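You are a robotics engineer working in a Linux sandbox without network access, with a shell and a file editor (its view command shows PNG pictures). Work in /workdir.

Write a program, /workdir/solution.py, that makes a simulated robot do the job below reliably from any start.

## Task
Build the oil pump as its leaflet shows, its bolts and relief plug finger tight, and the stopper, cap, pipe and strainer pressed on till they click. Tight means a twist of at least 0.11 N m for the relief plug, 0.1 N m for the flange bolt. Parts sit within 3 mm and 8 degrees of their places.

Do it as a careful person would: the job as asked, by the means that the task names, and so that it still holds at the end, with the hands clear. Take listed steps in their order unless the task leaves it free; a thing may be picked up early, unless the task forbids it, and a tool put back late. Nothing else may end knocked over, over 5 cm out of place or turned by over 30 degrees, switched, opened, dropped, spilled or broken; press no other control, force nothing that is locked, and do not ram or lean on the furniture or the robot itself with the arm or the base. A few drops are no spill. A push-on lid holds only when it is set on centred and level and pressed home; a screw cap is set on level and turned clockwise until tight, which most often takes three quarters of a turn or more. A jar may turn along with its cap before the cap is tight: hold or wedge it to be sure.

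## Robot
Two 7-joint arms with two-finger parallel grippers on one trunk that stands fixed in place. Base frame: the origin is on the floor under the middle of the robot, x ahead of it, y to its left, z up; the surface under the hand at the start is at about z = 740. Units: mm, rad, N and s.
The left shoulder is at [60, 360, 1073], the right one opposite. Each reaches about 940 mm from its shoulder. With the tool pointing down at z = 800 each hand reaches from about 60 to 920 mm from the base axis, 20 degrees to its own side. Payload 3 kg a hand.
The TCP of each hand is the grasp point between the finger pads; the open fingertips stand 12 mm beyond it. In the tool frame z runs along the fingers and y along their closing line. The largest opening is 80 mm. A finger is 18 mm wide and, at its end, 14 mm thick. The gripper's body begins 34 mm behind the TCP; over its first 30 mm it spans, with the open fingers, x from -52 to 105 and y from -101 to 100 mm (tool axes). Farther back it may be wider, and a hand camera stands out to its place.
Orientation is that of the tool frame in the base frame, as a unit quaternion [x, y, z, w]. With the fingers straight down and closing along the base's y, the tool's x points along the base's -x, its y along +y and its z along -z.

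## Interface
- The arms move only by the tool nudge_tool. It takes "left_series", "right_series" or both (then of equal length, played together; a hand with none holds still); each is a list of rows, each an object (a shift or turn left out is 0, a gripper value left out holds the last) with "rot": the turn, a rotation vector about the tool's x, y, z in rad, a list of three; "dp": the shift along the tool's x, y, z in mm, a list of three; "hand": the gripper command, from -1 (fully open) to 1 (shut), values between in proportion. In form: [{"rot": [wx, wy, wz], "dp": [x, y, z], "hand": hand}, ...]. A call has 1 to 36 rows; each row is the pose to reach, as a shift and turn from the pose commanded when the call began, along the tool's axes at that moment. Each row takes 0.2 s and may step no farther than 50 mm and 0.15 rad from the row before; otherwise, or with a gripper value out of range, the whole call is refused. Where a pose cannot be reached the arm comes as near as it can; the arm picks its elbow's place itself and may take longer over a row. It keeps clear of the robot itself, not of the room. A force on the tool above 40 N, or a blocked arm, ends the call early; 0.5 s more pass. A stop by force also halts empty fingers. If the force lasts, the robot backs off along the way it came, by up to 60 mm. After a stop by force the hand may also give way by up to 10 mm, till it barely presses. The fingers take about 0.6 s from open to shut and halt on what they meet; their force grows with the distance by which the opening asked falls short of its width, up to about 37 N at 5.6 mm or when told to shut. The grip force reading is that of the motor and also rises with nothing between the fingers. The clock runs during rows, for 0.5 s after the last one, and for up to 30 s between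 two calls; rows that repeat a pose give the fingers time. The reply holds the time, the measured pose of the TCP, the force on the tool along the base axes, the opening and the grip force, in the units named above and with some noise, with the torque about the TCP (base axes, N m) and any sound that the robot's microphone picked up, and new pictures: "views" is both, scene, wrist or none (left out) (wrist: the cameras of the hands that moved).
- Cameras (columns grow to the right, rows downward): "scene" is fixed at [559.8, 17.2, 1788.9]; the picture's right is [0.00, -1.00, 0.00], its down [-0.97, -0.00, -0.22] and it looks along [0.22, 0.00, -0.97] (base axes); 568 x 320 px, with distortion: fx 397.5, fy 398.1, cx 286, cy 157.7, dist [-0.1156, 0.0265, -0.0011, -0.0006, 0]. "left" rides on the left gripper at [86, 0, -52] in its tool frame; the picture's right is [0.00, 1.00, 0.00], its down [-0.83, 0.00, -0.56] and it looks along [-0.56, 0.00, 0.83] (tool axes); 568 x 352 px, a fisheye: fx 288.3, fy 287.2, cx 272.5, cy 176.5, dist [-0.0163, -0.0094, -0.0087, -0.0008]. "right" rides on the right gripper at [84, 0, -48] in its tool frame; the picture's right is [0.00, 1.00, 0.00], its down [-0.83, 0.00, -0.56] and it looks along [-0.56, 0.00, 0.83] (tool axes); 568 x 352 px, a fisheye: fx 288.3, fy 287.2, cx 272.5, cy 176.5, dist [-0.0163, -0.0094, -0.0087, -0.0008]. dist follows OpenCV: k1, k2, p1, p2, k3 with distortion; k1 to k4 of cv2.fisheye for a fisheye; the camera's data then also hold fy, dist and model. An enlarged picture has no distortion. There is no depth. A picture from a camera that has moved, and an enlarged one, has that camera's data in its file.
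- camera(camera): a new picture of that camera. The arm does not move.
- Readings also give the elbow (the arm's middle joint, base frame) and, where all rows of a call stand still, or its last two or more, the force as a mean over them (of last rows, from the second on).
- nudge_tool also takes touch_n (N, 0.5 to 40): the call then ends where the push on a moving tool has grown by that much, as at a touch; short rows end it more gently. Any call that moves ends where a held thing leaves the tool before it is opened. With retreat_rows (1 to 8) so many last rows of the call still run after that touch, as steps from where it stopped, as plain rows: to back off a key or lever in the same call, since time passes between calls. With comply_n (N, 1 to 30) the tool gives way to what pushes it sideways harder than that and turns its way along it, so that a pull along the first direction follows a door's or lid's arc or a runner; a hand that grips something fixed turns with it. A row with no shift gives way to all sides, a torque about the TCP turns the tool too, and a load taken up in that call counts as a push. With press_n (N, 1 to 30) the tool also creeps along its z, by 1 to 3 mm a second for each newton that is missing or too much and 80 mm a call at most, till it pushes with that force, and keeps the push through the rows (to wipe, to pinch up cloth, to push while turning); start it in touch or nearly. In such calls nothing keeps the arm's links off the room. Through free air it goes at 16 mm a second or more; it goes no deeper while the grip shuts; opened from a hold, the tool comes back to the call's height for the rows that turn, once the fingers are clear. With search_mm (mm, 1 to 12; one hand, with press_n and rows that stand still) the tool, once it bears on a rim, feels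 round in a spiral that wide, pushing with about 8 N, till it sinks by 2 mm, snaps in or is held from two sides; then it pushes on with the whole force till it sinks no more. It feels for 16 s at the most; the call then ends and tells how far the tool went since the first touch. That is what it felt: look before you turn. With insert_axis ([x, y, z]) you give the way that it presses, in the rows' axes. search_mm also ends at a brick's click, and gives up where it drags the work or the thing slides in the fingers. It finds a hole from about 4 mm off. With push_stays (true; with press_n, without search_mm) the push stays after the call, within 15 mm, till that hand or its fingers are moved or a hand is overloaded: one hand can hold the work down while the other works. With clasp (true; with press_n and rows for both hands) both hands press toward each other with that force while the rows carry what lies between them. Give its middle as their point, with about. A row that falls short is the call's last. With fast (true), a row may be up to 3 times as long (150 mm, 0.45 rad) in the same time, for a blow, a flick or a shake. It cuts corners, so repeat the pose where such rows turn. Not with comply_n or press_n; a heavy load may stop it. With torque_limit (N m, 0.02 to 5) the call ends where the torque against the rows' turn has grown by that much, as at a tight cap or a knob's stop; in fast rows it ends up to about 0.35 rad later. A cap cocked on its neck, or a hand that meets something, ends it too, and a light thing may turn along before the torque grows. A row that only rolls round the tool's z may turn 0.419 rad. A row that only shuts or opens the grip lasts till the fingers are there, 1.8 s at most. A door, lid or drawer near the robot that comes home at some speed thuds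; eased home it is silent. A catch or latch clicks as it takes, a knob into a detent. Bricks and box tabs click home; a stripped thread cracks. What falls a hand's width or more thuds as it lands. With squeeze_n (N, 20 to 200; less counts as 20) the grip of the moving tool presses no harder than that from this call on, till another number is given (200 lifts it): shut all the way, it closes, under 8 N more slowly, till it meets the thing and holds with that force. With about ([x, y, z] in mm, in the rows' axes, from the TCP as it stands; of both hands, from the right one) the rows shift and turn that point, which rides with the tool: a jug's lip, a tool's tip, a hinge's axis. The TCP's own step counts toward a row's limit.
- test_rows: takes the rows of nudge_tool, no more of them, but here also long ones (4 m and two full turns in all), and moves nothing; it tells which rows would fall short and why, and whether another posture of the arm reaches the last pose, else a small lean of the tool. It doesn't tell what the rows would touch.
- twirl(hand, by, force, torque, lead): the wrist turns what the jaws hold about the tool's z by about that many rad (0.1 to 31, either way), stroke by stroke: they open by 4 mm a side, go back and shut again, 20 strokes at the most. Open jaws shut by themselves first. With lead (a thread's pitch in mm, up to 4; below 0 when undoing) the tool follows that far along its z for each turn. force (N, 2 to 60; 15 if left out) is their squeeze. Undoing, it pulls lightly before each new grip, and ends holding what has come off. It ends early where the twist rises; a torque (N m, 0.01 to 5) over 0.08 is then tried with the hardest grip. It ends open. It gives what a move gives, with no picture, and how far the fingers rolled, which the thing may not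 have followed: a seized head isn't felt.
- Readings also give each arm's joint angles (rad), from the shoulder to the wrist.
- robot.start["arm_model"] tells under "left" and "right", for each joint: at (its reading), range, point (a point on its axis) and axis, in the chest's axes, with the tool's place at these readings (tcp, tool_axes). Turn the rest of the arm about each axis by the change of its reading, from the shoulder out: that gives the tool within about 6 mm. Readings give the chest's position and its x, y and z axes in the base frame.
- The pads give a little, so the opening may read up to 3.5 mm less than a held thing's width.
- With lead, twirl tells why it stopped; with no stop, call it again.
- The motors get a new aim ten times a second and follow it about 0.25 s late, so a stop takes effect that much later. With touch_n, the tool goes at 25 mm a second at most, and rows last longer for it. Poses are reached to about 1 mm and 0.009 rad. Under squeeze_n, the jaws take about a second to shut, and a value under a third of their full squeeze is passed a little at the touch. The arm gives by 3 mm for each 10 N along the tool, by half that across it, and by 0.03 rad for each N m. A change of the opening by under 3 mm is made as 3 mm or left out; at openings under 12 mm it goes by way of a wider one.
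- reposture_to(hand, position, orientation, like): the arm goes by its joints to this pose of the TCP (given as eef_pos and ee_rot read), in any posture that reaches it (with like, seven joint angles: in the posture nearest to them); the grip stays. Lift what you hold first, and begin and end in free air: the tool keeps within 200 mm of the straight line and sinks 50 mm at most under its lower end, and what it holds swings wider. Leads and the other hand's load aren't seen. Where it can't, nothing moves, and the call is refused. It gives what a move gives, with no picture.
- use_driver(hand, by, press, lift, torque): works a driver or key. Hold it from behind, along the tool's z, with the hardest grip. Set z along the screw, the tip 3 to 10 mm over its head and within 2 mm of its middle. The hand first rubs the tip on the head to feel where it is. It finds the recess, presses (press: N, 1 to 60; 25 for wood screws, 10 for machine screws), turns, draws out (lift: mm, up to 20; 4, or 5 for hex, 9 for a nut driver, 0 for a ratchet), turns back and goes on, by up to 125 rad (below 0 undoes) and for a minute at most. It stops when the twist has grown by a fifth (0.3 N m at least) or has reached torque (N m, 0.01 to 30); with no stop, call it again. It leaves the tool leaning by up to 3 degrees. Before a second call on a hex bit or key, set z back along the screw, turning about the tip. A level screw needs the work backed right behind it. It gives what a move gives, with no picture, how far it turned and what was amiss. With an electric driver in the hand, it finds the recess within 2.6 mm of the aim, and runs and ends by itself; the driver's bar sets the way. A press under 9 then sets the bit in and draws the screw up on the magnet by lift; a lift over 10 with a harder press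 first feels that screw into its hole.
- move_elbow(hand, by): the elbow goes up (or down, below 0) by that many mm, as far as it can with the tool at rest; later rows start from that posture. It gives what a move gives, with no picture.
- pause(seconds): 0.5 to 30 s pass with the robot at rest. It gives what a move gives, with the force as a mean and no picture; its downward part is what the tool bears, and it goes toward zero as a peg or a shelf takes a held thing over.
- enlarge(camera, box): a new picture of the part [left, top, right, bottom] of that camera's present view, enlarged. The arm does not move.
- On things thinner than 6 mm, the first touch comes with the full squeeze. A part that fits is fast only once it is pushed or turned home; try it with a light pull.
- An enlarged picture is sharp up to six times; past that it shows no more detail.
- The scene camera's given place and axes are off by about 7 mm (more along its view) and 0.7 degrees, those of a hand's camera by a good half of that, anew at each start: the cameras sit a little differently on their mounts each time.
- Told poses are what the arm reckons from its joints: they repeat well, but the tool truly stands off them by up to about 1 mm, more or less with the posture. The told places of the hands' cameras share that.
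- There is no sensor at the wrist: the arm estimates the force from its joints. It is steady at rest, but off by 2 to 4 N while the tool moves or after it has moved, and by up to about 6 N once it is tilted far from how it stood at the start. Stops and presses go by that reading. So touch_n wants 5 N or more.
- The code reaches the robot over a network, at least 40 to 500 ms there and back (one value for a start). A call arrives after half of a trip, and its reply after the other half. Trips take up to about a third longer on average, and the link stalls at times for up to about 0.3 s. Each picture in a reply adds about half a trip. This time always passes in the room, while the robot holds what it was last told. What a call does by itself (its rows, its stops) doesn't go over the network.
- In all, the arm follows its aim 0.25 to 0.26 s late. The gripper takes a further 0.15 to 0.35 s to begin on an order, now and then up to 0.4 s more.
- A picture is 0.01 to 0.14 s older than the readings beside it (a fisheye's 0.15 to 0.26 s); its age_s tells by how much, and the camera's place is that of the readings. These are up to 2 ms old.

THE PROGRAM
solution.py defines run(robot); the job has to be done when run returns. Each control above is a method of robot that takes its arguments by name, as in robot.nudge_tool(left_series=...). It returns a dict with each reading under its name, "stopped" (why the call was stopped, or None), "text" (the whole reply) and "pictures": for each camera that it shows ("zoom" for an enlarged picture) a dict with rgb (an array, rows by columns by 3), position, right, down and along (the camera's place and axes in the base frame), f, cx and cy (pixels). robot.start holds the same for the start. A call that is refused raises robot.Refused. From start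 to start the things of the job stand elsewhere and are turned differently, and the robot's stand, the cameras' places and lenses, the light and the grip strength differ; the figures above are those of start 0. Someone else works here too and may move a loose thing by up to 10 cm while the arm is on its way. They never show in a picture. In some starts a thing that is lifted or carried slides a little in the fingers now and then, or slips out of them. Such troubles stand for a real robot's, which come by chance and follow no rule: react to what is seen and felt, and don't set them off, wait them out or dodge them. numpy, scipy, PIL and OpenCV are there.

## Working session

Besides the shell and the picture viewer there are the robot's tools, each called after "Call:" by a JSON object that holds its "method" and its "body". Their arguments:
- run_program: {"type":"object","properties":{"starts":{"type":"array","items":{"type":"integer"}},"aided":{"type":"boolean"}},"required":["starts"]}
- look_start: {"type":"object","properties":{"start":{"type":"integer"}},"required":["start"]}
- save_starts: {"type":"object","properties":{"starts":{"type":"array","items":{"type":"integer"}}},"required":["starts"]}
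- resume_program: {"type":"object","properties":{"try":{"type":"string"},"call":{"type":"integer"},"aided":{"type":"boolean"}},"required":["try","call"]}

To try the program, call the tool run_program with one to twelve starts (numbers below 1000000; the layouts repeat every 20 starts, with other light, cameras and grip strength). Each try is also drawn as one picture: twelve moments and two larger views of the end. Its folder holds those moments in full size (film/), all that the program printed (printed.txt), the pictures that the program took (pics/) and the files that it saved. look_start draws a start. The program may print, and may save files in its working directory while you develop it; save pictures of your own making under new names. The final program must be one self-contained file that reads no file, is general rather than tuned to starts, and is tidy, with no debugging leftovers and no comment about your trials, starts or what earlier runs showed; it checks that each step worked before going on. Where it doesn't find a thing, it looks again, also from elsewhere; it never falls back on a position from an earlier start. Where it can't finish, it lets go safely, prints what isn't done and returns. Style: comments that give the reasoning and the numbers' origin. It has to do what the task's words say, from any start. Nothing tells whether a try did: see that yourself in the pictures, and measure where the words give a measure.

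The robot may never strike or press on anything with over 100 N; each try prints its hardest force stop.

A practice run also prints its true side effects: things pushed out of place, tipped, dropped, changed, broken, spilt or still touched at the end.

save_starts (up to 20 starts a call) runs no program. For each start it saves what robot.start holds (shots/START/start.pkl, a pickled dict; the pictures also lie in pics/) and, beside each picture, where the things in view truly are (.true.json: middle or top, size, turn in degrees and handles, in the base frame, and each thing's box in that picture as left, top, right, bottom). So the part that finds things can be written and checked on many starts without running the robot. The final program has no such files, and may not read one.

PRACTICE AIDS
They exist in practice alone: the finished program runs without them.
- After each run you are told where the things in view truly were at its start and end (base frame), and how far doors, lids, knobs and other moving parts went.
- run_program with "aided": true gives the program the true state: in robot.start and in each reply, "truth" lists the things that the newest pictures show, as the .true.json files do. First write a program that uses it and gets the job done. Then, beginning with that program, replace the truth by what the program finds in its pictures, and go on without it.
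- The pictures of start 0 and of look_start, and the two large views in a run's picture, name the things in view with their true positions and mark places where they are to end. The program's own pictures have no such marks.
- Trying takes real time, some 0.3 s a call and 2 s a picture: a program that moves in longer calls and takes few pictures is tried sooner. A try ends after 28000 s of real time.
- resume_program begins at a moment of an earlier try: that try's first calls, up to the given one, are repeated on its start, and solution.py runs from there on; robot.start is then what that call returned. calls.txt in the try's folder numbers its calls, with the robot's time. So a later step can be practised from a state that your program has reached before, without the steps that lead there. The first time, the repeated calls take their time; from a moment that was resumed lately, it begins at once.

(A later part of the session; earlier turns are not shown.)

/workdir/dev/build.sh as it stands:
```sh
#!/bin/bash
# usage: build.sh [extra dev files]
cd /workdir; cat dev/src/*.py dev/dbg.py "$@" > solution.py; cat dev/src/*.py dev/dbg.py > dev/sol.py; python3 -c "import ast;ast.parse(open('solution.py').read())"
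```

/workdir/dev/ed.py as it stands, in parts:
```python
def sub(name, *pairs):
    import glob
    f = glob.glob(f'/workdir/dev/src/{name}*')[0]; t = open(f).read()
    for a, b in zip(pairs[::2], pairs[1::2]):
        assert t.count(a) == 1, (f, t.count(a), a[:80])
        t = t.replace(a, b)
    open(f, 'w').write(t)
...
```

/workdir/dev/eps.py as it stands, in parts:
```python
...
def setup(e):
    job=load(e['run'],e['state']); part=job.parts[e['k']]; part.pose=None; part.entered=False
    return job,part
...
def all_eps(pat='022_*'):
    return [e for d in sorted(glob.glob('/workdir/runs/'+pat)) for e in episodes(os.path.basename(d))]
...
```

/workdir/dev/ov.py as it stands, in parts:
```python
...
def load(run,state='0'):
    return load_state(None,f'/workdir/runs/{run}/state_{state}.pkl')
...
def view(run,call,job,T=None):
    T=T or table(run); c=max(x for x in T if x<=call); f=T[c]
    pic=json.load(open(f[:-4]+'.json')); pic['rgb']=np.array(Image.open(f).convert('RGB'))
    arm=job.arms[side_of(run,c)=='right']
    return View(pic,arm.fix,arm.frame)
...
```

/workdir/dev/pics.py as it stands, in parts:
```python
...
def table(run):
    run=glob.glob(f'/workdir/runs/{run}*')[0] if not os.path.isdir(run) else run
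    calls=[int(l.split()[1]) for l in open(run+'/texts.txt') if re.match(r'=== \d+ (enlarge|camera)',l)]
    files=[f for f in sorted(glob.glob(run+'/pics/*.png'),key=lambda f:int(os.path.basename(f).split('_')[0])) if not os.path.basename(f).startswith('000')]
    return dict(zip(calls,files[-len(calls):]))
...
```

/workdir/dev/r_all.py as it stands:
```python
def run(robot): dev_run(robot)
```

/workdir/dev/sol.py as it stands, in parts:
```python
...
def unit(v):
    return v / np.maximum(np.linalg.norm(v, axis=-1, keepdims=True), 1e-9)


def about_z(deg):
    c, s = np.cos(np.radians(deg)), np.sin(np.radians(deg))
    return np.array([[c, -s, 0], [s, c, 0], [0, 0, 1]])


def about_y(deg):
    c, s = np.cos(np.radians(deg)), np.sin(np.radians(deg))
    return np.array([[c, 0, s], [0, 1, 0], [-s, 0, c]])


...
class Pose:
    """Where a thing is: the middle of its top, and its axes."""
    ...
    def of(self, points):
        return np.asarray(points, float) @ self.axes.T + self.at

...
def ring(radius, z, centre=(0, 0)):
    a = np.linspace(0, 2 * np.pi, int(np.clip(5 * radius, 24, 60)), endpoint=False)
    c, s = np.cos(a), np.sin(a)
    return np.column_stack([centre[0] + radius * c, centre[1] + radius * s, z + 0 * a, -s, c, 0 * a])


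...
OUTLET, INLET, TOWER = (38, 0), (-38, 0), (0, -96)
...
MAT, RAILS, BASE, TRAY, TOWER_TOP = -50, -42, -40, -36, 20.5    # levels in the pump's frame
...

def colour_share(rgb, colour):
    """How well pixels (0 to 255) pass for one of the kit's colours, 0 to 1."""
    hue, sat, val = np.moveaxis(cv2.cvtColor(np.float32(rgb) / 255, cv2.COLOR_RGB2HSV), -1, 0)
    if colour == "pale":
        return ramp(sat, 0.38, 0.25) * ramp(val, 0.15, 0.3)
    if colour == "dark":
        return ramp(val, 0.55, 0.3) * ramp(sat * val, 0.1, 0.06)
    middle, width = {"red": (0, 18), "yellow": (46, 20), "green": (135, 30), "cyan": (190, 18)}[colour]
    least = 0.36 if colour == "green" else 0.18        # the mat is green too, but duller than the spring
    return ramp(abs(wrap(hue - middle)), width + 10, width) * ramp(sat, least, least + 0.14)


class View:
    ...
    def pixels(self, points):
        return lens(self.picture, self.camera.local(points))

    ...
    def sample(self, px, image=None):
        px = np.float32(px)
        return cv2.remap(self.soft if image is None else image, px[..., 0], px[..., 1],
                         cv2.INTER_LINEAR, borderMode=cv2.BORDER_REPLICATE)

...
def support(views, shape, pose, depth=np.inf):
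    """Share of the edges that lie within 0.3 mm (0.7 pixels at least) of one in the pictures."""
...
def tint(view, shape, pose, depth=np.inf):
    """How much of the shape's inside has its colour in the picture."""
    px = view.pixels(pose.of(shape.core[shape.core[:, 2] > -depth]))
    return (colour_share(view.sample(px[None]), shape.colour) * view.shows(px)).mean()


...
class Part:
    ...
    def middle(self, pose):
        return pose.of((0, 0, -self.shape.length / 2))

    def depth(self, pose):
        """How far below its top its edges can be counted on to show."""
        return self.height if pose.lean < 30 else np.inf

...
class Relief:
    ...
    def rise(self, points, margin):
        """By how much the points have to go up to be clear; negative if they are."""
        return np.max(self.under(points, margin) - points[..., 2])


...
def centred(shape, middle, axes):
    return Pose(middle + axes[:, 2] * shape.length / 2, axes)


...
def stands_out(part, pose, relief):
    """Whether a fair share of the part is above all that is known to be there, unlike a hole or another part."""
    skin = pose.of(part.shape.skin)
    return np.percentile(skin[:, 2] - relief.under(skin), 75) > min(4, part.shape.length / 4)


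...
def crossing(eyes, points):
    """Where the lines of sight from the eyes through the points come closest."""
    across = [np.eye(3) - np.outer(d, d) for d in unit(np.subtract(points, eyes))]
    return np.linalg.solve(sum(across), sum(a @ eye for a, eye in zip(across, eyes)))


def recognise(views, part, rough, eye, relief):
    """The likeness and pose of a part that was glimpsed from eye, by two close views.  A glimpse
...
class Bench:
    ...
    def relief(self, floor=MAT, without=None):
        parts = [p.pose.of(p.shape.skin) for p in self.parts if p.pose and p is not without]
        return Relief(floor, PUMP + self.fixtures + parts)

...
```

```bash
cd /workdir; sed -n 271,530p dev/src/h_job.py
```

```text
    def set_in(self, top, yaw, tilt):
        """Lowers the held part into or onto its seat, far enough to be let go."""
        part, grip, held = self.holding
        arm = grip.arm

        def level():
            return arm.tool.of(held.at)[2]

        for _ in range(2):
            self.carry(top, yaw, tilt)
            at = top - attitude(yaw, tilt) @ held.at - UP * (top[2] == part.rest)
            self.allow_for_slide()
            self.lower(arm, at, yaw, tilt)
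            self.check_grip()
            if level() > part.sure and part.shape is not GASKET:
                # It stands on the rim: feel round for the hole.
                arm.send([{}] * 4, press_n=10, search_mm=3, insert_axis=(-UP @ arm.tool.axes).tolist())
                DEBUG("  searched", level(), (arm.at - at)[:2], arm.force, TAIL(arm))
                self.check_grip()
            if part.joint == "tight" and level() < part.sure:
                arm.push(22, down_to=at[2])
            DEBUG("  set in", level(), (arm.at - at)[:2], arm.force, arm.gap)
            if level() < part.sure + 0.5:
                return
            arm.move(arm.at + 12 * UP, step=6)
            self.check_grip()
        raise Trouble(f"the {part.name} won't go in")

    def bring(self, part):
        """Takes a loose part and enters it in its seat."""
        for arm in self.arms:
            arm.clicked = False
        grip, (top, yaw, tilt), seating = self.plan(part)
        DEBUG(part.name, "plan", 0, grip.arm.side, grip.yaw, grip.tilt, grip.at - grip.pinch.point, grip.pinch.depth, grip.pinch.width, seating, top, yaw, tilt)
        self.tried.append(grip)
        self.take(part, grip)
        arm, held = grip.arm, self.holding[2]
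        if not seating:
            raise Trouble(f"the {part.name} had to be laid down for a better grip", self.put_down(top, yaw, tilt))
        self.set_in(top, yaw, tilt)
        if part.shape is PLUG:
            place, yaws = arm.tool.of(held.at), yaw - np.linspace(0, PLUG_START, 7)[1:]
            arm.follow([np.r_[place - attitude(y, tilt) @ held.at, y, tilt] for y in yaws], torque_limit=0.5)
        self.let_go()
        if not self.inspect(part, arm):
            raise Trouble(f"the {part.name} isn't in its seat", vec(*part.seat))

    def inspect(self, part, arm=None):
        """Looks whether the part is in its seat, through that arm's camera as it stands, else from a better place."""
        seat = vec(*part.seat)
        part.pose = None
        if part.hidden:
            part.pose = Pose(seat) if self.shows_in_tower(part) else None
        else:
            half = max(30, part.shape.radius + 12)
            part.pose = ((arm and self.gauge(part, arm.zoom(seat, half)))
                         or self.gauge(part, *self.close_views(seat + UP * (part.rest - seat[2]), half, 1)))
        part.entered = part.pose is not None
        return part.entered

    def gauge(self, part, view):
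        """The pose of the part on its seat's axis, if the view shows it there and entered."""
        shape, depth = part.shape, min(part.height, part.seat[2])
        spin = (5,) if shape.period else ()
        tip = (3, 4) if shape is GASKET else ()
        guesses = [Pose(vec(*part.seat[:2], z), about_z(yaw)) for z in np.arange(part.seat[2], part.sure + 2, 2)
                   for yaw in (np.arange(0, shape.period, 15) if shape.period and shape.radius < 30 else [0])]
        share, pose = best(fit([view], shape, guess, (2, *spin, *tip), depth) for guess in guesses)
        closer, _ = fit([view], shape, pose, (0, 1, 2, *spin), depth, reaches=(1.2, 0.7, 0.4))     # it has some play
        DEBUG("  gauge", part.name, share, closer, pose.at[2], wrap(pose.yaw, shape.period or 360), pose.lean, TRUTH(self.arms[0], part, pose))
        return pose if (share > 0.35 or closer > 0.5) and part.in_seat(pose) else None

    def shows_in_tower(self, part):
        """Looks straight down the tower: the part's colour has to show in its bore and not over its rim."""
        relief, seat = self.relief(), vec(*part.seat)
        options = [(strain(arm, relief, at, yaw, -15, 80)[0], arm, at, yaw)
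                   for arm in self.arms for yaw in range(-180, 181, 20)
                   for at in [vec(*TOWER, 160) - attitude(yaw, -15) @ arm.mount.at]]
        _, arm, at, yaw = min(options, key=lambda option: option[0] + 0.1 * apart(option[1].at, seat))
        self.travel(arm, at, yaw, -15, gap=80)
        view = arm.zoom(seat, 16)
        inside, over = (colour_share(view.sample(view.pixels(circle[None, :, :3])), part.shape.colour).mean()
                        for circle in (ring(5.4, seat[2], TOWER), ring(10.5, TOWER_TOP, TOWER)))
        DEBUG("  in tower", part.name, inside, over)
        return inside > 0.15 and over < 0.06

    def press_home(self, part):
        """Presses on the part's top with the shut fingertips: in the grip it would slide from about 20 N on."""
        relief, seat = self.relief(without=part), vec(*part.seat)

        def pressing(yaw, tilt, top):       # a tilted fingertip touches with its edge
            return top - attitude(yaw, tilt) @ (8.5 * (tilt > 0), 0, 12)

        options = [(cost + tilt + 50 * shy + 0.03 * abs(yaw - arm.yaw) + 0.03 * apart(arm.at, seat), arm, yaw, tilt)
                   for arm, yaw, tilt in product(self.arms, range(-180, 181, 10), range(0, 22, 3))
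                   for cost, shy in [strain(arm, relief, pressing(yaw, tilt, seat + UP), yaw, tilt, 0)]]
        _, arm, yaw, tilt = cheapest(options)
        DEBUG("  press", arm.side, yaw, tilt, part.pose.at[2])
        for force in (32, 45):
            touch = pressing(yaw, tilt, part.pose.at)
            self.travel(arm, touch + 14 * UP, yaw, tilt, gap=0)
            arm.grip(0)
            arm.trim(touch + 1.5 * UP, yaw, tilt)
            arm.push(force, down_to=pressing(yaw, tilt, seat)[2] - 4)
            DEBUG("  pressed", arm.at - pressing(yaw, tilt, seat), arm.force, arm.clicked)
            arm.go(touch + 30 * UP, step=10)
            if not self.inspect(part, arm):
                raise Trouble(f"the {part.name} isn't in its seat", seat)
            if arm.clicked if part.joint == "snap" else part.pose.at[2] < seat[2] + 0.8:
                return
        if part.pose.at[2] > seat[2] + (0.5 if part.joint == "snap" else 2):
            raise Trouble(f"the {part.name} doesn't go home")

    def tighten(self, part):
        """Runs a plug or bolt down in strokes of the wrist, with a look at its head before each.  It is tight
        when it is down on its seat and its corners prise the fingers apart instead of following them:
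        that takes the grip (27 N or more) times the length of a flat (7.5 mm or more), so 0.2 N m."""
        seat = vec(*part.seat)
        arm, lean = self.wrist_for(part)
        bearing, bite = arm.bearing(seat), 7 - lean / 8
        to_grip = -UP * bite / 2 - attitude(bearing, lean)[:, 2] * (12 - bite / 2)
        latest = bearing + (90 if arm.outward > 0 else 180)     # any farther back, the elbow would swing
        self.travel(arm, part.pose.at + to_grip + 16 * UP, bearing, lean, gap=part.width + 5)
        DEBUG("  tighten", arm.side, lean)
        left_at, stopped, prised = part.pose.yaw, None, False
        for _ in range(22):
            head = self.read_head(arm, part, latest)
            lagged = abs(wrap(head.yaw - left_at, 60)) > 7
            final = (stopped or lagged) and head.at[2] < seat[2] + part.pitch
            first = bearing + 45 if final else latest
            arm.roll(first - (first - head.yaw) % 60)           # the pads have to meet two flats
            at = head.at + to_grip
            arm.shift(at - arm.at, 2)
            if apart(arm.at, at) > 0.6:
                arm.shift(0.7 * (at - arm.at))
            arm.grip(0, squeeze_n=200)
            DEBUG("  shut", final, arm.at - at, arm.gap, arm.yaw, arm.force)
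            if final:
                stopped, prised = None, self.snug(arm)
            else:       # 210 degrees is no multiple of 60, so a head that stays behind shows it
                stopped = arm.roll(arm.yaw - 210, sink=part.pitch * 210 / 360, torque_limit=0.3)
            left_at = arm.yaw
            DEBUG("  stroke", arm.yaw, arm.gap, arm.force, arm.reply[arm.side + "_torque"], arm.reply[arm.side + "_joint angles"][6], bool(stopped), TAIL(arm))
            arm.grip(part.width + 5)        # any wider, a finger's crank would graze the long shaft
            arm.shift(at + 16 * UP - arm.at, 2)
            if prised:
                break
        arm.roll(bearing)
        DEBUG("  end", self.read_head(arm, part, bearing + 30).yaw)
        if not prised:
            raise Trouble(f"the {part.name} doesn't come down tight")

    def wrist_for(self, part):
        """The arm to turn a head with, and its lean: one bolt is out of reach for an upright tool,
        and a hand that leans the wrong way would sweep into the long shaft."""
        relief, seat, options = self.relief(without=part), vec(*part.seat), []
        for arm, lean in product(self.arms, range(16)):
            bearing = arm.bearing(seat)
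            axes = attitude(bearing, lean)
            if arm.reaches(seat - 6 * axes[:, 2], bearing, lean, 6):
                rise = max(relief.rise(Pose(seat - 6 * axes[:, 2], axes @ about_z(roll)).of(hand_points(13)), 0)
                           for roll in range(0, 360, 15))
                options.append((lean + 3 * max(0, rise + 1) + 0.01 * apart(arm.shoulder, seat), arm, lean))
        if not options:
            raise Trouble(f"no hand reaches the {part.name}")
        return cheapest(options)[1:]

    def read_head(self, arm, part, latest):
        """Measures a head from just above it; a shaft may hide it from one side."""
        for back in (30, 90, 150):
            arm.roll(latest - back)
            head = self.gauge(part, arm.zoom(vec(*part.seat), 30))
            if head:
                part.pose = head
                return head
        raise Trouble(f"the {part.name} isn't in its seat", vec(*part.seat))

    def snug(self, arm):
        """Turns on in steps so small that the pads never slip over the corners, which could drag the head back.
        Gives whether the fingers were prised apart: on a bolt 0.9 mm mean a lag of 13 degrees."""
        shut = arm.gap
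        for _ in range(6):
            arm.roll(arm.yaw - 12)
            DEBUG("    snug", arm.yaw, arm.gap, arm.reply[arm.side + "_torque"], TAIL(arm))
            if arm.gap > shut + 0.9:
                return True
        return False

    def retrieve(self, part, near):
        """Finds out where the part is after something has gone wrong."""
        if self.holding:
            near = self.put_back()
        elif near is None:
            near = part.pose.at if part.pose else vec(*part.seat)
        part.pose, part.entered = None, False
        self.follow_pump()
        if not (apart(near, part.seat) < 30 and self.inspect(part)):
            part.pose = self.find(part, near)
            part.entered = part.pose is not None and part.in_seat(part.pose)

    def mount(self, part):
        """Puts one part in for good, fetching it anew whenever something goes wrong."""
        trouble = None if part.pose else Trouble(f"the {part.name} isn't in the kit")
        self.tried = []
        for _ in range(14):
            try:
                if trouble:
                    self.retrieve(part, trouble.near)
                    if not part.pose:
                        break
                if not part.entered:
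                    self.bring(part)
                if part.joint == "thread":
                    self.tighten(part)
                elif part.joint == "tight" or part.joint == "snap" and not any(arm.clicked for arm in self.arms):
                    self.press_home(part)
                return
            except Trouble as caught:
                trouble = caught
                print(f"Trying again: {trouble}.")
                DEBUG("LOST", str(trouble), trouble.near)
        raise trouble if part.pose else Trouble(f"the {part.name} is nowhere to be seen")

    def clear_hands(self):
        """Puts back what is still held, or else sets it down where it is, and takes both hands away."""
        with suppress(Trouble):
            if self.holding:
                self.put_back()
        if self.holding:
            arm = self.holding[1].arm
            arm.move(vec(*arm.at[:2], MAT), step=10, touch_n=10)
            self.let_go()
        for arm in self.arms:
            try:
                arm.park()
            except Trouble as trouble:
                print(f"While clearing the hands: {trouble}.")


def run(robot):
    job, done = Job(robot), 0
    try:
        job.survey()
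        for part in job.parts:
            job.mount(part)
            done += 1
        print("The pump is built.")
    except (Trouble, robot.Refused) as trouble:
        print(f"Stopped: {trouble}.  Not done: {', '.join(part.name for part in job.parts[done:])}.")
    job.clear_hands()
```

```bash
cd /workdir; ls runs/023* | head -40; grep -H "in tower" runs/023_*/out.txt | sed 's/runs\///' | head -60; cat dev/r_23.py
```

```text
runs/023_start70:
calls.txt
film
film.png
out.txt
pics
printed.txt
solution.py
state_0.pkl
state_1.pkl
state_12.pkl
state_14.pkl
state_15.pkl
state_16.pkl
state_17.pkl
state_18.pkl
state_19.pkl
state_2.pkl
state_3.pkl
state_4.pkl
state_5.pkl
state_6.pkl
state_7.pkl
state_8.pkl
state_9.pkl
texts.txt

runs/023_start71:
calls.txt
film
film.png
out.txt
pics
printed.txt
solution.py
state_0.pkl
state_1.pkl
texts.txt

runs/023_start72:
023_start70/out.txt:[82 245s]   in tower relief plunger 0.0 0.0
023_start70/out.txt:[435 1386s]   in tower relief plunger 1.0 0.0
023_start70/out.txt:[459 1449s]   in tower relief spring 0.65 0.0
023_start71/out.txt:[82 279s]   in tower relief plunger 0.92 0.0
023_start72/out.txt:[82 242s]   in tower relief plunger 0.37 0.0
023_start72/out.txt:[254 842s]   in tower relief plunger 1.0 0.0
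023_start72/out.txt:[309 976s]   in tower relief spring 0.78 0.0
023_start73/out.txt:[82 265s]   in tower relief plunger 1.0 0.0
023_start73/out.txt:[283 1131s]   in tower relief plunger 0.85 0.0
023_start73/out.txt:[339 1295s]   in tower relief spring 0.62 0.0
023_start74/out.txt:[82 244s]   in tower relief plunger 0.48 0.0
023_start74/out.txt:[397 1799s]   in tower relief plunger 1.0 0.0
023_start74/out.txt:[419 1868s]   in tower relief spring 0.82 0.0
023_start75/out.txt:[82 272s]   in tower relief plunger 0.47 0.0
023_start75/out.txt:[479 2498s]   in tower relief plunger 1.0 0.0
023_start75/out.txt:[503 2573s]   in tower relief spring 0.94 0.0
023_start76/out.txt:[82 214s]   in tower relief plunger 0.73 0.0
023_start76/out.txt:[290 924s]   in tower relief plunger 1.0 0.0
023_start76/out.txt:[347 1058s]   in tower relief spring 0.68 0.0
023_start77/out.txt:[82 230s]   in tower relief plunger 0.62 0.0
023_start77/out.txt:[307 1397s]   in tower relief plunger 1.0 0.0
023_start77/out.txt:[330 1464s]   in tower relief spring 0.61 0.0
023_start78/out.txt:[82 256s]   in tower relief plunger 0.0 0.0
023_start79/out.txt:[82 255s]   in tower relief plunger 1.0 0.01
023_start79/out.txt:[250 776s]   in tower relief plunger 1.0 0.0
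023_start79/out.txt:[272 835s]   in tower relief spring 0.72 0.0
023_start80/out.txt:[82 265s]   in tower relief plunger 0.19 0.0
023_start80/out.txt:[296 1322s]   in tower relief plunger 1.0 0.0
023_start80/out.txt:[354 1479s]   in tower relief spring 0.75 0.0
023_start81/out.txt:[82 283s]   in tower relief plunger 0.53 0.0
023_start81/out.txt:[528 1833s]   in tower relief plunger 1.0 0.0
023_start81/out.txt:[551 1911s]   in tower relief spring 0.67 0.0
def run(robot):
    n = start_no()
    names = {70: ["short gear", "dowel 1", "relief plunger", "relief plug", "flange bolt 3", "collar", "pipe"],
             71: ["long gear", "dowel 2", "relief spring", "gasket", "stopper", "cap", "strainer"],
             72: ["relief plug", "gasket", "cover", "flange bolt 1", "sprocket", "pipe"],
             73: ["relief spring", "flange bolt 2", "stopper", "collar", "sprocket", "cap", "pipe", "strainer"],
             74: ["long gear", "dowel 1", "relief plug", "cover", "flange bolt 3", "cap", "pipe"],
             75: ["short gear", "dowel 2", "relief plunger", "gasket", "flange bolt 4", "stopper", "strainer"],
             76: ["relief plunger", "relief spring", "relief plug", "cover", "collar", "sprocket", "strainer"],
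             77: ["long gear", "gasket", "cover", "flange bolt 2", "stopper", "pipe"],
             78: ["short gear", "long gear", "dowel 1", "dowel 2", "cover", "collar", "cap"],
             79: ["relief plug", "flange bolt 4", "stopper", "collar", "sprocket", "cap", "pipe", "strainer"],
             80: ["short gear", "relief spring", "gasket", "cover", "flange bolt 1", "pipe", "strainer"],
             81: ["dowel 1", "dowel 2", "relief plunger", "cover", "flange bolt 2", "sprocket", "cap"]}[n]
    def hook(job):
        tighten = Job.tighten
        Job.tighten = lambda self, part: tighten(self, part) if part.shape is PLUG and n in (71, 73, 79) else None
        job.shows_in_tower(job.parts[4])
        inject(job, names, n)
    dev_run(robot, skip=[k for k in (9, 10, 11, 12) if k != 9 + n % 4], hook=hook, go_on=True)
```

```bash
cd /workdir; grep -H "examined" runs/02[0-3]_*/out.txt | sed 's/runs\///; s/\/out.txt//' | awk '{print}' | wc -l;  cat dev/ed.py; cat dev/mock.py | head -80
```

```text
602
def sub(name, *pairs):
    import glob
    f = glob.glob(f'/workdir/dev/src/{name}*')[0]; t = open(f).read()
    for a, b in zip(pairs[::2], pairs[1::2]):
        assert t.count(a) == 1, (f, t.count(a), a[:80])
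        t = t.replace(a, b)
    open(f, 'w').write(t)
def between(name, a, b, new):
    """replaces from the start of a up to the start of b (None: the end)"""
    import glob
    f = glob.glob(f'/workdir/dev/src/{name}*')[0]; t = open(f).read()
    assert t.count(a) == 1, (f, t.count(a), a)
    i = t.index(a); j = t.index(b, i + 1) if b else len(t)
    open(f, 'w').write(t[:i] + new + t[j:])
"""kinematic mock: catches python errors and hand/relief collisions"""
import sys; sys.path.insert(0,'/workdir/dev')
import sol
from sol import *
import pickle
START=pickle.load(open('/workdir/shots/0/start.pkl','rb'))
PUMP=Pose(vec(780,50,802))
class Mock:
    class Refused(Exception): pass
    def __init__(s):
        s.start=START; s.st={}; s.job=None; s.n=0; s.t=0; s.hits=[]; s.active=None; s.minspare=1e9
        for side in('left','right'):
            s.st[side]=dict(p=np.array(START[side+'_eef_pos'],float),R=Rotation.from_quat(START[side+'_ee_rot']).as_matrix(),gap=80.,yaw=0.)
    def reply(s,stopped=None):
        r=dict(stopped=stopped,text='chest axes\n',pictures={})
        for a in s.job.arms:
            d=s.st[a.side]; b=a.bearing(PUMP.local(d['p']))
            r.update({a.side+'_eef_pos':d['p'],a.side+'_ee_rot':Rotation.from_matrix(d['R']).as_quat(),a.side+'_finger_gap':d['gap'],a.side+'_wrist_force':[0,0,0],a.side+'_torque':[0,0,0],
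              a.side+'_joint angles':[0]*6+[np.radians(a.outward*(d['yaw']-b))]})
        return r
    def pause(s,seconds): s.t+=seconds; return s.reply()
    def nudge_tool(s,**k):
        side='left' if 'left_series' in k else 'right'; rows=k[side+'_series']; d=s.st[side]; s.n+=1; s.t+=0.2*len(rows)+0.6
        assert 1<=len(rows)<=36,len(rows)
        p0,R0=d['p'].copy(),d['R'].copy(); arm=s.job.arms[side=='right']
        rel=s.job.relief(without=s.active)
        for row in rows:
            p=p0+R0@row.get('dp',[0,0,0]); R=R0@Rotation.from_rotvec(row.get('rot',[0,0,0])).as_matrix()
            rv=Rotation.from_matrix(d['R'].T@R).as_rotvec()
            assert np.linalg.norm(p-d['p'])<=50,(np.linalg.norm(p-d['p']))
            assert np.linalg.norm(rv)<=(0.419 if np.hypot(*rv[:2])<1e-6 else 0.15),rv
            d['yaw']+=wrap(np.degrees(np.arctan2(-R[0,1],R[1,1]))-d['yaw']); d['p'],d['R']=p,R
            if 'hand' in row:
                d['gap']=max((1-row['hand'])*40, s.width() )
            tool=Pose(p,R).seen_from(PUMP)
            rise=rel.rise(tool.of(hand_points(int(round(d['gap'])))),0)
            if rise>0.3: s.hits.append((s.n,'hand',round(float(rise),1),tool.at.round(),round(d['yaw'])))
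            q7=arm.outward*(d['yaw']-arm.bearing(tool.at))
            if not -209<q7<119: s.hits.append((s.n,'q7',q7))
            v=tool.at-arm.wrist_back*tool.axes[:,2]-arm.shoulder; al=tool.axes[:,2]
            sp=arm.stretch-np.hypot(np.linalg.norm(np.cross(v,al))-arm.wrist_aside,v@al)
            if sp<3: s.hits.append((s.n,'reach',round(sp,1),tool.at.round(),round(d['yaw'])))
        return s.reply('torque' if 'torque_limit' in k else None)
    def width(s): return s.w
def make():
    r=Mock(); r.w=0; job=Job(r); r.job=job
    for a in job.arms: a.rebase(PUMP)
    H=[(835,318),(835,240),(775,344),(720,344),(775,240),(775,292),(775,395),(695,-168),(835,-168),(720,240),(720,292),(668,240),(668,292),(720,395),(850,-272),(780,-295),(850,-326),(835,395),(690,-295)]
    for p,h in zip(job.parts,H): p.home=p.pose=Pose(vec(h[0]-780,h[1]-50,p.floor+p.height))
    job.fixtures.append(block((-145,88),(157,378),TRAY))
    job.fixtures+=[job.parts[7].pose.of(block((-34,34),(y-3,y+3),-2)) for y in (-38,38)]
    return r,job
sol.fit=lambda views,shape,pose,*a,**k:(0.9,pose)
sol.best=lambda g:(lambda l:l[len(l)//2] if len(l)==3 else l[0])(list(g))
sol.Arm.zoom=lambda self,*a:None
sol.Job.gauge=lambda self,part,view:Pose(vec(*part.seat))
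_take=sol.Job.take
def take(self,part,grip): grip.arm.robot.w=grip.pinch.width; grip.arm.robot.active=part; _take(self,part,grip)
sol.Job.take=take
_press=sol.Job.press_home
def press(self,part): self.arms[0].robot.w=0; _press(self,part)
sol.Job.press_home=press
def push(self,force,down_to): self.clicked=True
sol.Arm.push=push
def snug(self,arm): arm.roll(arm.yaw-12); return True
sol.Job.snug=snug
class V:
    def pixels(s,p): return p
    def sample(s,p): return np.zeros(p.shape)
sol.Arm.zoom=lambda self,*a:V()
sol.colour_share=lambda p,c:np.ones(1)*(p.shape[1]<40)
if __name__=='__main__':
    keep=('plan','press','tighten')
    sol.DEBUG=lambda *a:print(*[round(float(x),1) if isinstance(x,float) else x for x in a]) if any(isinstance(x,str) and x.strip() in keep for x in a[:2]) else None
    r,job=make()
    for p in job.parts:
        job.mount(p); print('   ->',r.n,round(r.t),r.hits); r.hits=[]
    job.clear_hands(); print(r.hits)
```

```bash
cd /workdir; cat dev/pics.py; ls runs/023_start70/pics | head -5; python3 - <<'E'
import glob,re,cv2,numpy as np
rows=[]
for d in sorted(glob.glob('/workdir/runs/023_*')):
    calls=[int(re.match(r'\[(\d+)',l).group(1)) for l in open(d+'/out.txt') if 'in tower' in l]
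    print(d,calls,[glob.glob(f'{d}/pics/*{c:03d}_zoom.png') for c in calls])
E
```

```text
# usage: pics.py RUN cols scale call...   (montage of the pictures taken at/just before these calls; a-b = all between)
import sys,glob,os,re
from PIL import Image, ImageDraw
def table(run):
    run=glob.glob(f'/workdir/runs/{run}*')[0] if not os.path.isdir(run) else run
    calls=[int(l.split()[1]) for l in open(run+'/texts.txt') if re.match(r'=== \d+ (enlarge|camera)',l)]
    files=[f for f in sorted(glob.glob(run+'/pics/*.png'),key=lambda f:int(os.path.basename(f).split('_')[0])) if not os.path.basename(f).startswith('000')]
    return dict(zip(calls,files[-len(calls):]))
if __name__=='__main__':
    T=table(sys.argv[1]); cols=int(sys.argv[2]); sc=float(sys.argv[3]); sel=[]
    for a in sys.argv[4:]:
        if '-' in a: lo,hi=map(int,a.split('-')); sel+=[c for c in T if lo<=c<=hi]
        else: sel.append(max(c for c in T if c<=int(a)))
    w=int(568*sc); W=Image.new('RGB',(w*min(cols,len(sel)),w*((len(sel)+cols-1)//cols)))
    for k,c in enumerate(sel):
        i=Image.open(T[c]).convert('RGB'); i=i.resize((int(i.width*sc),int(i.height*sc)),Image.LANCZOS)
        ImageDraw.Draw(i).text((3,3),str(c),fill=(255,0,255)); W.paste(i,(w*(k%cols),w*(k//cols)))
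    W.save('/workdir/m0.png')
000_left.json
000_left.png
000_right.json
000_right.png
000_scene.json
/workdir/runs/023_start70 [82, 435, 459] [['/workdir/runs/023_start70/pics/082_zoom.png'], [], []]
/workdir/runs/023_start71 [82] [[]]
/workdir/runs/023_start72 [82, 254, 309] [['/workdir/runs/023_start72/pics/082_zoom.png'], [], ['/workdir/runs/023_start72/pics/309_zoom.png']]
/workdir/runs/023_start73 [82, 283, 339] [[], [], []]
/workdir/runs/023_start74 [82, 397, 419] [[], [], []]
/workdir/runs/023_start75 [82, 479, 503] [[], [], []]
/workdir/runs/023_start76 [82, 290, 347] [[], ['/workdir/runs/023_start76/pics/290_zoom.png'], []]
/workdir/runs/023_start77 [82, 307, 330] [[], [], []]
/workdir/runs/023_start78 [82] [['/workdir/runs/023_start78/pics/082_zoom.png']]
/workdir/runs/023_start79 [82, 250, 272] [[], [], []]
/workdir/runs/023_start80 [82, 296, 354] [[], [], []]
/workdir/runs/023_start81 [82, 528, 551] [[], [], []]
```

```bash
cd /workdir; python3 - <<'E'
import glob,re,cv2,numpy as np,sys
sys.path.insert(0,'dev')
from pics import table
cols=[]
for d in sorted(glob.glob('/workdir/runs/023_*')):
    calls=[int(re.match(r'\[(\d+)',l).group(1)) for l in open(d+'/out.txt') if 'in tower' in l]
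    T=table(d); ims=[]
    for c in calls[:3]:
        f=T[max(k for k in T if k<=c)]; ims.append(cv2.resize(cv2.imread(f),(130,130),interpolation=cv2.INTER_AREA))
    while len(ims)<3: ims.append(np.zeros((130,130,3),np.uint8))
    cols.append(np.vstack(ims))
cv2.imwrite('m0.png',np.hstack(cols))
E
```

```text
(no output)
```

View /workdir/m0.png

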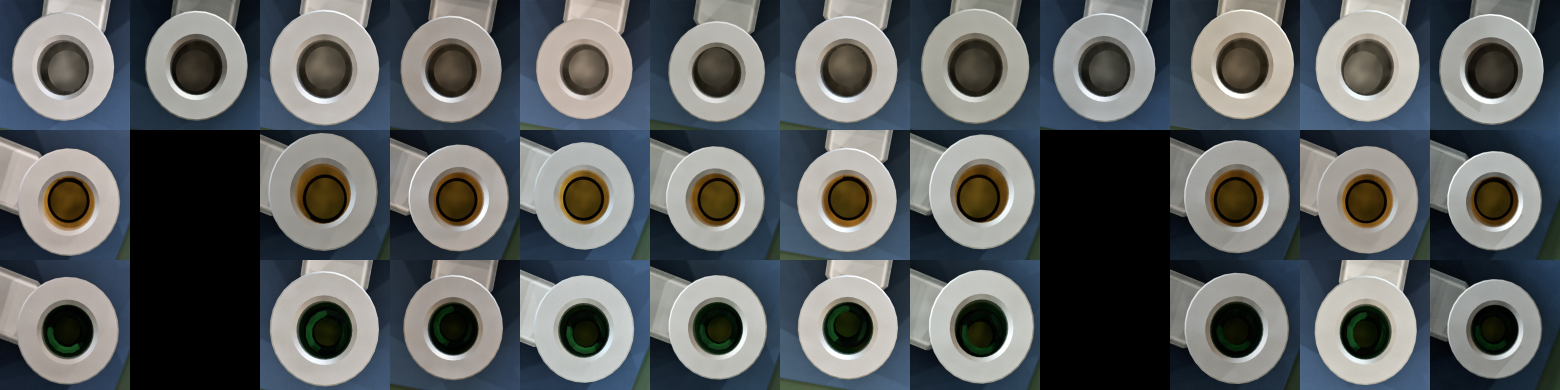

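```bash
cd /workdir; python3 - <<'E'
import glob,re,cv2,numpy as np,sys,os
sys.path.insert(0,'dev')
from pics import table
import sol
res={'empty':[], 'plunger':[], 'spring':[]}
for d in sorted(glob.glob('/workdir/runs/02[0-3]_*')):
    if not os.path.exists(d+'/out.txt'): continue
    L=[(int(re.match(r'\[(\d+)',l).group(1)),l) for l in open(d+'/out.txt') if 'in tower' in l]
    try: T=table(d)
    except Exception as e: continue
    for c,l in L:
        f=T[max(k for k in T if k<=c)]; im=cv2.imread(f)[...,::-1].astype(np.float32); im=cv2.GaussianBlur(im,(0,0),0.8)
        h,w=im.shape[:2]; hsv=cv2.cvtColor(im/255,cv2.COLOR_RGB2HSV)
        yy,xx=np.mgrid[:h,:w]; r=np.hypot(yy-h/2,xx-w/2)/w
        m=(r<0.13)
        kind='empty' if c==82 and '023' in d else 'plunger' if 'plunger' in l else 'spring'
        res[kind].append((d[-11:],np.percentile(hsv[m][:,1],[10,50,90]).round(2),np.median(hsv[m][:,0]).round(),np.median(hsv[m][:,2]).round(2),l.split()[-2]))
for k,v in res.items():
    print(k,len(v))
    s=sorted(v,key=lambda x:x[1][1])
    for x in s[:4]+s[-4:]: print('  ',x[0],list(x[1]),*x[2:])
print(sorted(float(x[-1]) for x in res['spring']))
E
```

```text
empty 12
   023_start78 [np.float64(0.11), np.float64(0.13), np.float64(0.16)] 51.0 0.28 0.0
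   023_start70 [np.float64(0.14), np.float64(0.15), np.float64(0.17)] 36.0 0.4 0.0
   023_start80 [np.float64(0.19), np.float64(0.2), np.float64(0.22)] 40.0 0.43 0.19
   023_start72 [np.float64(0.21), np.float64(0.23), np.float64(0.24)] 37.0 0.38 0.37
   023_start76 [np.float64(0.26), np.float64(0.28), np.float64(0.29)] 37.0 0.35 0.73
   023_start71 [np.float64(0.28), np.float64(0.3), np.float64(0.34)] 37.0 0.19 0.92
   023_start73 [np.float64(0.31), np.float64(0.33), np.float64(0.37)] 34.0 0.29 1.0
   023_start79 [np.float64(0.32), np.float64(0.33), np.float64(0.41)] 36.0 0.34 1.0
plunger 35
   021_start53 [np.float64(0.78), np.float64(0.8), np.float64(0.84)] 46.0 0.29 56.8
   021_start46 [np.float64(0.79), np.float64(0.81), np.float64(0.86)] 44.0 0.27 51.
   021_start50 [np.float64(0.79), np.float64(0.82), np.float64(0.88)] 44.0 0.28 11.
   020_start44 [np.float64(0.8), np.float64(0.83), np.float64(0.88)] 42.0 0.28 50.3
   022_start61 [np.float64(0.86), np.float64(0.88), np.float64(0.91)] 40.0 0.21 33.5
   022_start62 [np.float64(0.85), np.float64(0.88), np.float64(0.91)] 41.0 0.19 31.
   023_start79 [np.float64(0.84), np.float64(0.88), np.float64(0.91)] 41.0 0.24 1.0
   023_start80 [np.float64(0.86), np.float64(0.88), np.float64(0.92)] 39.0 0.26 1.0
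spring 35
   022_start67 [np.float64(0.46), np.float64(0.63), np.float64(0.72)] 137.0 0.62 145.
   022_start62 [np.float64(0.58), np.float64(0.77), np.float64(0.89)] 83.0 0.03 9.6
   022_start61 [np.float64(0.49), np.float64(0.79), np.float64(0.92)] 101.0 0.04 5.7
   022_start66 [np.float64(0.5), np.float64(0.79), np.float64(0.91)] 81.0 0.05 15.8
   021_start51 [np.float64(0.58), np.float64(0.86), np.float64(0.92)] 83.0 0.07 31.9
   021_start52 [np.float64(0.69), np.float64(0.86), np.float64(0.92)] 82.0 0.07 8.5
   022_start59 [np.float64(0.56), np.float64(0.86), np.float64(0.92)] 87.0 0.04 23.9
   022_start57 [np.float64(0.63), np.float64(0.87), np.float64(0.91)] 80.0 0.1 21.1
[0.61, 0.62, 0.65, 0.67, 0.68, 0.72, 0.75, 0.78, 0.82, 0.94, 5.0, 5.1, 5.7, 8.5, 9.6, 10.7, 12.1, 15.8, 15.8, 15.8, 18.4, 18.8, 21.1, 21.4, 21.5, 22.6, 23.6, 23.9, 24.3, 24.5, 27.0, 27.6, 29.9, 31.9, 145.0]
```

```bash
cd /workdir/dev; cat eps.py; grep -h "in tower" ../runs/022_start67/out.txt; python3 - <<'E'
from ed import *
sub('c_', '''def colour_share(rgb, colour):
    """How well pixels (0 to 255) pass for one of the kit's colours, 0 to 1."""''', '''def colour_share(rgb, colour, least=0.18):
    """How well pixels (0 to 255) pass for one of the kit's colours, 0 to 1; least is the dullest that counts."""''',
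'''    least = 0.36 if colour == "green" else 0.18        # the mat is green too, but duller than the spring
''','''    if colour == "green":       # the mat is green too, but duller than the spring
        least = max(least, 0.36)
''')
sub('h_', '''        """Looks straight down the tower: the part's colour has to show in its bore and not over its rim."""''',
'''        """Looks straight down the tower: the part's colour has to show in its bore and not over its rim.
        The bare bore is a dull brown (saturation under 0.4), the plunger a rich one (0.8)."""''',
'''part.shape.colour).mean()
                        for circle''','''part.shape.colour, 0.5).mean()
                        for circle''')
E
cd ..; dev/build.sh dev/r_all.py
```

```text
"""find episodes with truth, from aided runs"""
import sys,re,glob,os; sys.path.insert(0,'/workdir/dev')
from ov import *
import sol
def nums(s): return [float(x) for x in re.findall(r'-?\d+\.?\d*(?:e[-+]\d+)?',s)]
def episodes(run):
    txt=open(f'/workdir/runs/{run}/texts.txt').read().split('=== ')[1:]
    kinds=[b.split()[1] for b in txt]
    lines=[(int(re.match(r'\[(\d+)',l).group(1)),l) for l in open(f'/workdir/runs/{run}/out.txt') if re.match(r'\[\d+ ',l)]
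    names=[p.name for p in kit()]; state='0'; k=None; eps=[]; cur=None
    for c,l in lines:
        if '] state ' in l: state=l.split()[-1]
        m=re.search(r'\] (.*) plan 0',l)
        if m: k=names.index(m.group(1)); cur=None
        if 'LOST' in l: cur=dict(run=run,state=state,k=k,start=c,looks=[],close=[],truth=None,end=c); eps.append(cur)
        if 'examined' in l and cur is not None:
            cur['end']=c
            head,_,t=l.partition(' T[')
            v=nums(head.split('examined')[1]); at=np.array(v[6:9]); lean,to=v[9:11]
            zs=[i+1 for i in range(c-1,c-9,-1) if kinds[i]=='enlarge'][:2][::-1]
            cur['close'].append((zs,np.array(v[1:4]),v[4],v[5]))
            if t:
                t=nums(t); shape=kit()[k].shape
                mid=at-about_z(to)@about_y(lean)@UP*shape.length/2
                if cur['truth'] is None or np.linalg.norm(t[:3])<cur['d']: cur['truth']=mid+t[:3]; cur['d']=np.linalg.norm(t[:3]); cur['tilt']=t[3]
    for e in eps:
        e['looks']=[i+1 for i in range(e['start'],e['end']) if kinds[i]=='camera' and all(x=='enlarge' for x in kinds[i+1:i+10])]
    return [e for e in eps if e['truth'] is not None]
def setup(e):
    job=load(e['run'],e['state']); part=job.parts[e['k']]; part.pose=None; part.entered=False
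    return job,part
def tiles(e,job,call,T):
    wide=view(e['run'],call,job,T); arm=job.arms[side_of(e['run'],call)=='right']
    axes=wide.told.axes@arm.mount.axes.T; at=wide.told.at-axes@arm.mount.at
    yaw=np.degrees(np.arctan2(-axes[0,1],axes[1,1])); spot=at+55*heading(yaw)
    mids=[vec(*spot[:2],-25)+about_z(yaw)@(dx,dy,0) for dx in (-95,0,95) for dy in (-100,0,100)]
    return [(wide,mids[4])]+[(view(e['run'],call+1+i,job,T),m) for i,m in enumerate(mids)]
def all_eps(pat='022_*'):
    return [e for d in sorted(glob.glob('/workdir/runs/'+pat)) for e in episodes(os.path.basename(d))]
if __name__=='__main__':
    for i,e in enumerate(all_eps()): print(i,e['run'],kit()[e['k']].name,e['truth'].round(0),e['tilt'],e['looks'],len(e['close']))
[243 800s]   in tower relief plunger 1.0 [69.2 50.8  9.9]
[297 920s]   in tower relief spring 0.95 [ 60.8 145.   84.1]
```

```bash
cd /workdir/dev; cat ov.py; cat > t25.py <<'E'
from eps import *
res={'empty':[], 'plunger':[], 'spring':[], 'plunger as spring':[]}
for d in sorted(glob.glob('/workdir/runs/02[0-3]_*')):
    run=os.path.basename(d)
    if not os.path.exists(d+'/state_0.pkl'): continue
    L=[(int(re.match(r'\[(\d+)',l).group(1)),l) for l in open(d+'/out.txt') if 'in tower' in l]
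    try: job=load(run,'0'); T=table(d)
    except Exception as e: print(run,e); continue
    for c,l in L:
        v=view(run,c,job,T)
        kind='empty' if c==82 and '023' in d else 'plunger' if 'plunger' in l else 'spring'
        def f(part): return [round(float(colour_share(v.sample(v.pixels(circle[None,:,:3])),part.shape.colour,0.5).mean()),2) for circle in (ring(5.4,part.seat[2],TOWER),ring(10.5,TOWER_TOP,TOWER))]
        res[kind].append(f(job.parts[5 if kind=='spring' else 4])+[run[-2:]])
        if kind=='plunger': res['plunger as spring'].append(f(job.parts[5]))
for k,v in res.items(): print(k,sorted(v))
E
python3 t25.py
```

```text
import sys,json; sys.path.insert(0,'/workdir/dev')
from sol import *
import sol
from pics import table
from PIL import Image
def load(run,state='0'):
    return load_state(None,f'/workdir/runs/{run}/state_{state}.pkl')
def side_of(run,call):
    for l in open(f'/workdir/runs/{run}/texts.txt'):
        if l.startswith(f'=== {call} '): return 'left' if 'left' in l else 'right'
def view(run,call,job,T=None):
    T=T or table(run); c=max(x for x in T if x<=call); f=T[c]
    pic=json.load(open(f[:-4]+'.json')); pic['rgb']=np.array(Image.open(f).convert('RGB'))
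    arm=job.arms[side_of(run,c)=='right']
    return View(pic,arm.fix,arm.frame)
def draw(v,shape,pose,depth=np.inf,size=560,crop=None):
    e=visible(v,shape,pose,depth); near=max(0.7,0.3*v.per_mm(pose.at)); seen,_,found=v.seek_edges(e,near+1); px=v.pixels(e[:,:3])
    ok=found&(np.linalg.norm(seen-px,axis=1)<near)
    im=np.uint8(v.rgb); lo=np.maximum(px.min(0)-12,0).astype(int); hi=(px.max(0)+12).astype(int); im=im[lo[1]:hi[1],lo[0]:hi[0]]
    s=size/max(im.shape[:2]); im=cv2.resize(im,None,fx=s,fy=s,interpolation=cv2.INTER_CUBIC)
    for p,o in zip(px,ok): cv2.circle(im,tuple(int(x) for x in (p-lo+0.5)*s),1,(0,255,0) if o else (255,0,0),-1)
    out=np.zeros((size,size,3),np.uint8); out[:im.shape[0],:im.shape[1]]=im[:size,:size]
    return out
def save(ims,cols):
    ims=ims+[np.zeros_like(ims[0])]*(-len(ims)%cols)
    Image.fromarray(np.vstack([np.hstack(ims[i:i+cols]) for i in range(0,len(ims),cols)])).save('/workdir/m0.png')
def plan_view(v,x0,x1,y0,y1,z,s=3):
    x,y=np.meshgrid(np.arange(x1,x0,-1/s),np.arange(y1,y0,-1/s),indexing='ij')
    im=np.uint8(v.sample(v.pixels(np.stack([x,y,np.full(x.shape,z)],-1)),v.rgb)).copy()
    for gx in range(int(np.ceil(x0/20))*20,x1,20): cv2.putText(im,str(gx),(0,int((x1-gx)*s)),0,0.35,(255,0,255)); im[min(int((x1-gx)*s),len(im)-1),::6]=(255,0,255)
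    for gy in range(int(np.ceil(y0/20))*20,y1,20): cv2.putText(im,str(gy),(int((y1-gy)*s),10),0,0.35,(255,0,255)); im[::6,min(int((y1-gy)*s),im.shape[1]-1)]=(255,0,255)
    return im
empty [[0.0, 0.0, '70'], [0.0, 0.0, '71'], [0.0, 0.0, '72'], [0.0, 0.0, '73'], [0.0, 0.0, '74'], [0.0, 0.0, '75'], [0.0, 0.0, '76'], [0.0, 0.0, '77'], [0.0, 0.0, '78'], [0.0, 0.0, '79'], [0.0, 0.0, '80'], [0.0, 0.0, '81']]
plunger [[0.85, 0.0, '73'], [0.87, 0.0, '58'], [0.95, 0.0, '46'], [0.95, 0.0, '51'], [0.95, 0.0, '52'], [0.96, 0.0, '54'], [0.96, 0.0, '56'], [0.97, 0.0, '55'], [0.99, 0.0, '49'], [0.99, 0.0, '61'], [1.0, 0.0, '43'], [1.0, 0.0, '44'], [1.0, 0.0, '45'], [1.0, 0.0, '48'], [1.0, 0.0, '50'], [1.0, 0.0, '53'], [1.0, 0.0, '57'], [1.0, 0.0, '59'], [1.0, 0.0, '60'], [1.0, 0.0, '62'], [1.0, 0.0, '63'], [1.0, 0.0, '64'], [1.0, 0.0, '66'], [1.0, 0.0, '67'], [1.0, 0.0, '68'], [1.0, 0.0, '69'], [1.0, 0.0, '70'], [1.0, 0.0, '72'], [1.0, 0.0, '74'], [1.0, 0.0, '75'], [1.0, 0.0, '76'], [1.0, 0.0, '77'], [1.0, 0.0, '79'], [1.0, 0.0, '80'], [1.0, 0.0, '81']]
spring [[0.46, 0.0, '57'], [0.5, 0.0, '48'], [0.52, 0.0, '66'], [0.54, 0.0, '62'], [0.56, 0.0, '70'], [0.58, 0.0, '77'], [0.59, 0.0, '73'], [0.6, 0.0, '60'], [0.6, 0.0, '68'], [0.62, 0.0, '69'], [0.63, 0.0, '63'], [0.63, 0.0, '76'], [0.63, 0.0, '81'], [0.64, 0.0, '43'], [0.64, 0.0, '49'], [0.64, 0.0, '51'], [0.65, 0.0, '61'], [0.66, 0.0, '44'], [0.66, 0.0, '64'], [0.66, 0.0, '79'], [0.67, 0.0, '55'], [0.67, 0.0, '80'], [0.71, 0.0, '52'], [0.75, 0.0, '59'], [0.75, 0.0, '72'], [0.76, 0.0, '50'], [0.77, 0.0, '53'], [0.78, 0.2, '67'], [0.79, 0.0, '46'], [0.81, 0.0, '45'], [0.81, 0.0, '74'], [0.85, 0.0, '54'], [0.88, 0.0, '56'], [0.89, 0.0, '75'], [0.93, 0.0, '58']]
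plunger as spring [[0.0, 0.0], [0.0, 0.0], [0.0, 0.0], [0.0, 0.0], [0.0, 0.0], [0.0, 0.0], [0.0, 0.0], [0.0, 0.0], [0.0, 0.0], [0.0, 0.0], [0.0, 0.0], [0.0, 0.0], [0.0, 0.0], [0.0, 0.0], [0.0, 0.0], [0.0, 0.0], [0.0, 0.0], [0.0, 0.0], [0.0, 0.0], [0.0, 0.0], [0.0, 0.0], [0.0, 0.0], [0.0, 0.0], [0.0, 0.0], [0.0, 0.0], [0.0, 0.0], [0.0, 0.0], [0.0, 0.0], [0.0, 0.0], [0.0, 0.0], [0.0, 0.0], [0.0, 0.0], [0.0, 0.0], [0.0, 0.0], [0.0, 0.0]]
```

```bash
cd /workdir/dev; cat t23.py; python3 - <<'E'
from eps import *
n=0
for pat in('022_*','023_*'):
    E=all_eps(pat); print(pat,len(E),sum(len(e['close']) for e in E),sum(c[3]>0.35 for e in E for c in e['close']))
E
```

```text
# recognise on the close views
from eps import *
E=all_eps(sys.argv[1]) if '_' in sys.argv[1] else all_eps()
for i in [int(a) for a in sys.argv[1:] if '_' not in a]:
    e=E[i]; job,part=setup(e); T=table(e['run']); relief=job.relief(); out=[]; far=0
    for zs,at,lean,old in e['close']:
        vs=[view(e['run'],c,job,T) for c in zs]
        mid=crossing([v.camera.at for v in vs],[v.camera.of(((v.rgb.shape[1]/2-v.picture['cx'])/v.picture['f'],(v.rgb.shape[0]/2-v.picture['cy'])/v.picture['f'],1)) for v in vs])
        d=np.linalg.norm(mid-e['truth'])
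        if d>25:
            far+=1
            if far>3: continue
        elif sum(o[0]<=25 for o in out)>=4: continue
        eye=view(e['run'],max(c for c in e['looks'] if c<zs[0]),job,T).camera.at; mid=mid+4*unit(eye-mid)
        to=np.degrees(np.arctan2(*(at-mid)[1::-1]))
        t=time.time(); s,p=recognise(vs,part,Pose(at) if part.flat else centred(part.shape,mid,about_z(to)@about_y(lean)),eye,relief)
        out.append((round(d),old,round(float(s),2),round(float(np.linalg.norm(part.middle(p)-e['truth'])),1),round(p.lean),bool(stands_out(part,p,relief)),f'{time.time()-t:.0f}s'))
    print(i,part.name,e['tilt'],*out,flush=True)
022_* 45 177 51
023_* 72 162 86
```

```bash
cd /workdir/dev; cat > t26.py <<'E'
# recognise on all close views; saves the outcome
from eps import *
E=all_eps('022_*')+all_eps('023_*'); out=[]
for i,e in list(enumerate(E))[int(sys.argv[1])::2]:
    job,part=setup(e); T=table(e['run']); relief=job.relief()
    for zs,at,lean,old in e['close'][-7:]:
        try:
            vs=[view(e['run'],c,job,T) for c in zs]
            mid=crossing([v.camera.at for v in vs],[v.camera.of(((v.rgb.shape[1]/2-v.picture['cx'])/v.picture['f'],(v.rgb.shape[0]/2-v.picture['cy'])/v.picture['f'],1)) for v in vs])
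            eye=view(e['run'],max(c for c in e['looks'] if c<zs[0]),job,T).camera.at; mid=mid+4*unit(eye-mid)
        except Exception as x: continue
        to=np.degrees(np.arctan2(*(at-mid)[1::-1]))
        t=time.time(); s,p=recognise(vs,part,Pose(at) if part.flat else centred(part.shape,mid,about_z(to)@about_y(lean)),eye,relief)
        skin=p.of(part.shape.skin)
        o=dict(i=i,run=e['run'],k=e['k'],name=part.name,tilt=e['tilt'],aim=np.linalg.norm(mid-e['truth']),old=old,share=s,err=np.linalg.norm(part.middle(p)-e['truth']),lean=p.lean,out=stands_out(part,p,relief),air=-relief.rise(skin,2),tint=min(tint(v,part.shape,p,part.depth(p)) for v in vs),each=[support([v],part.shape,p,part.depth(p)) for v in vs],zs=zs,at=p.at,axes=p.axes,t=time.time()-t)
        out.append(o); pickle.dump(out,open(f'/tmp/t26_{sys.argv[1]}.pkl','wb'))
print('done')
E
export OMP_NUM_THREADS=1 OPENBLAS_NUM_THREADS=1; (python3 t26.py 0 > /tmp/t26_0.log 2>&1 &  python3 t26.py 1 > /tmp/t26_1.log 2>&1; wait); cat /tmp/t26_*.log
```

```text
Still running in the background as job /tmp/bash_jobs.1000/fc6f0391fb16 (pid 10130).
```

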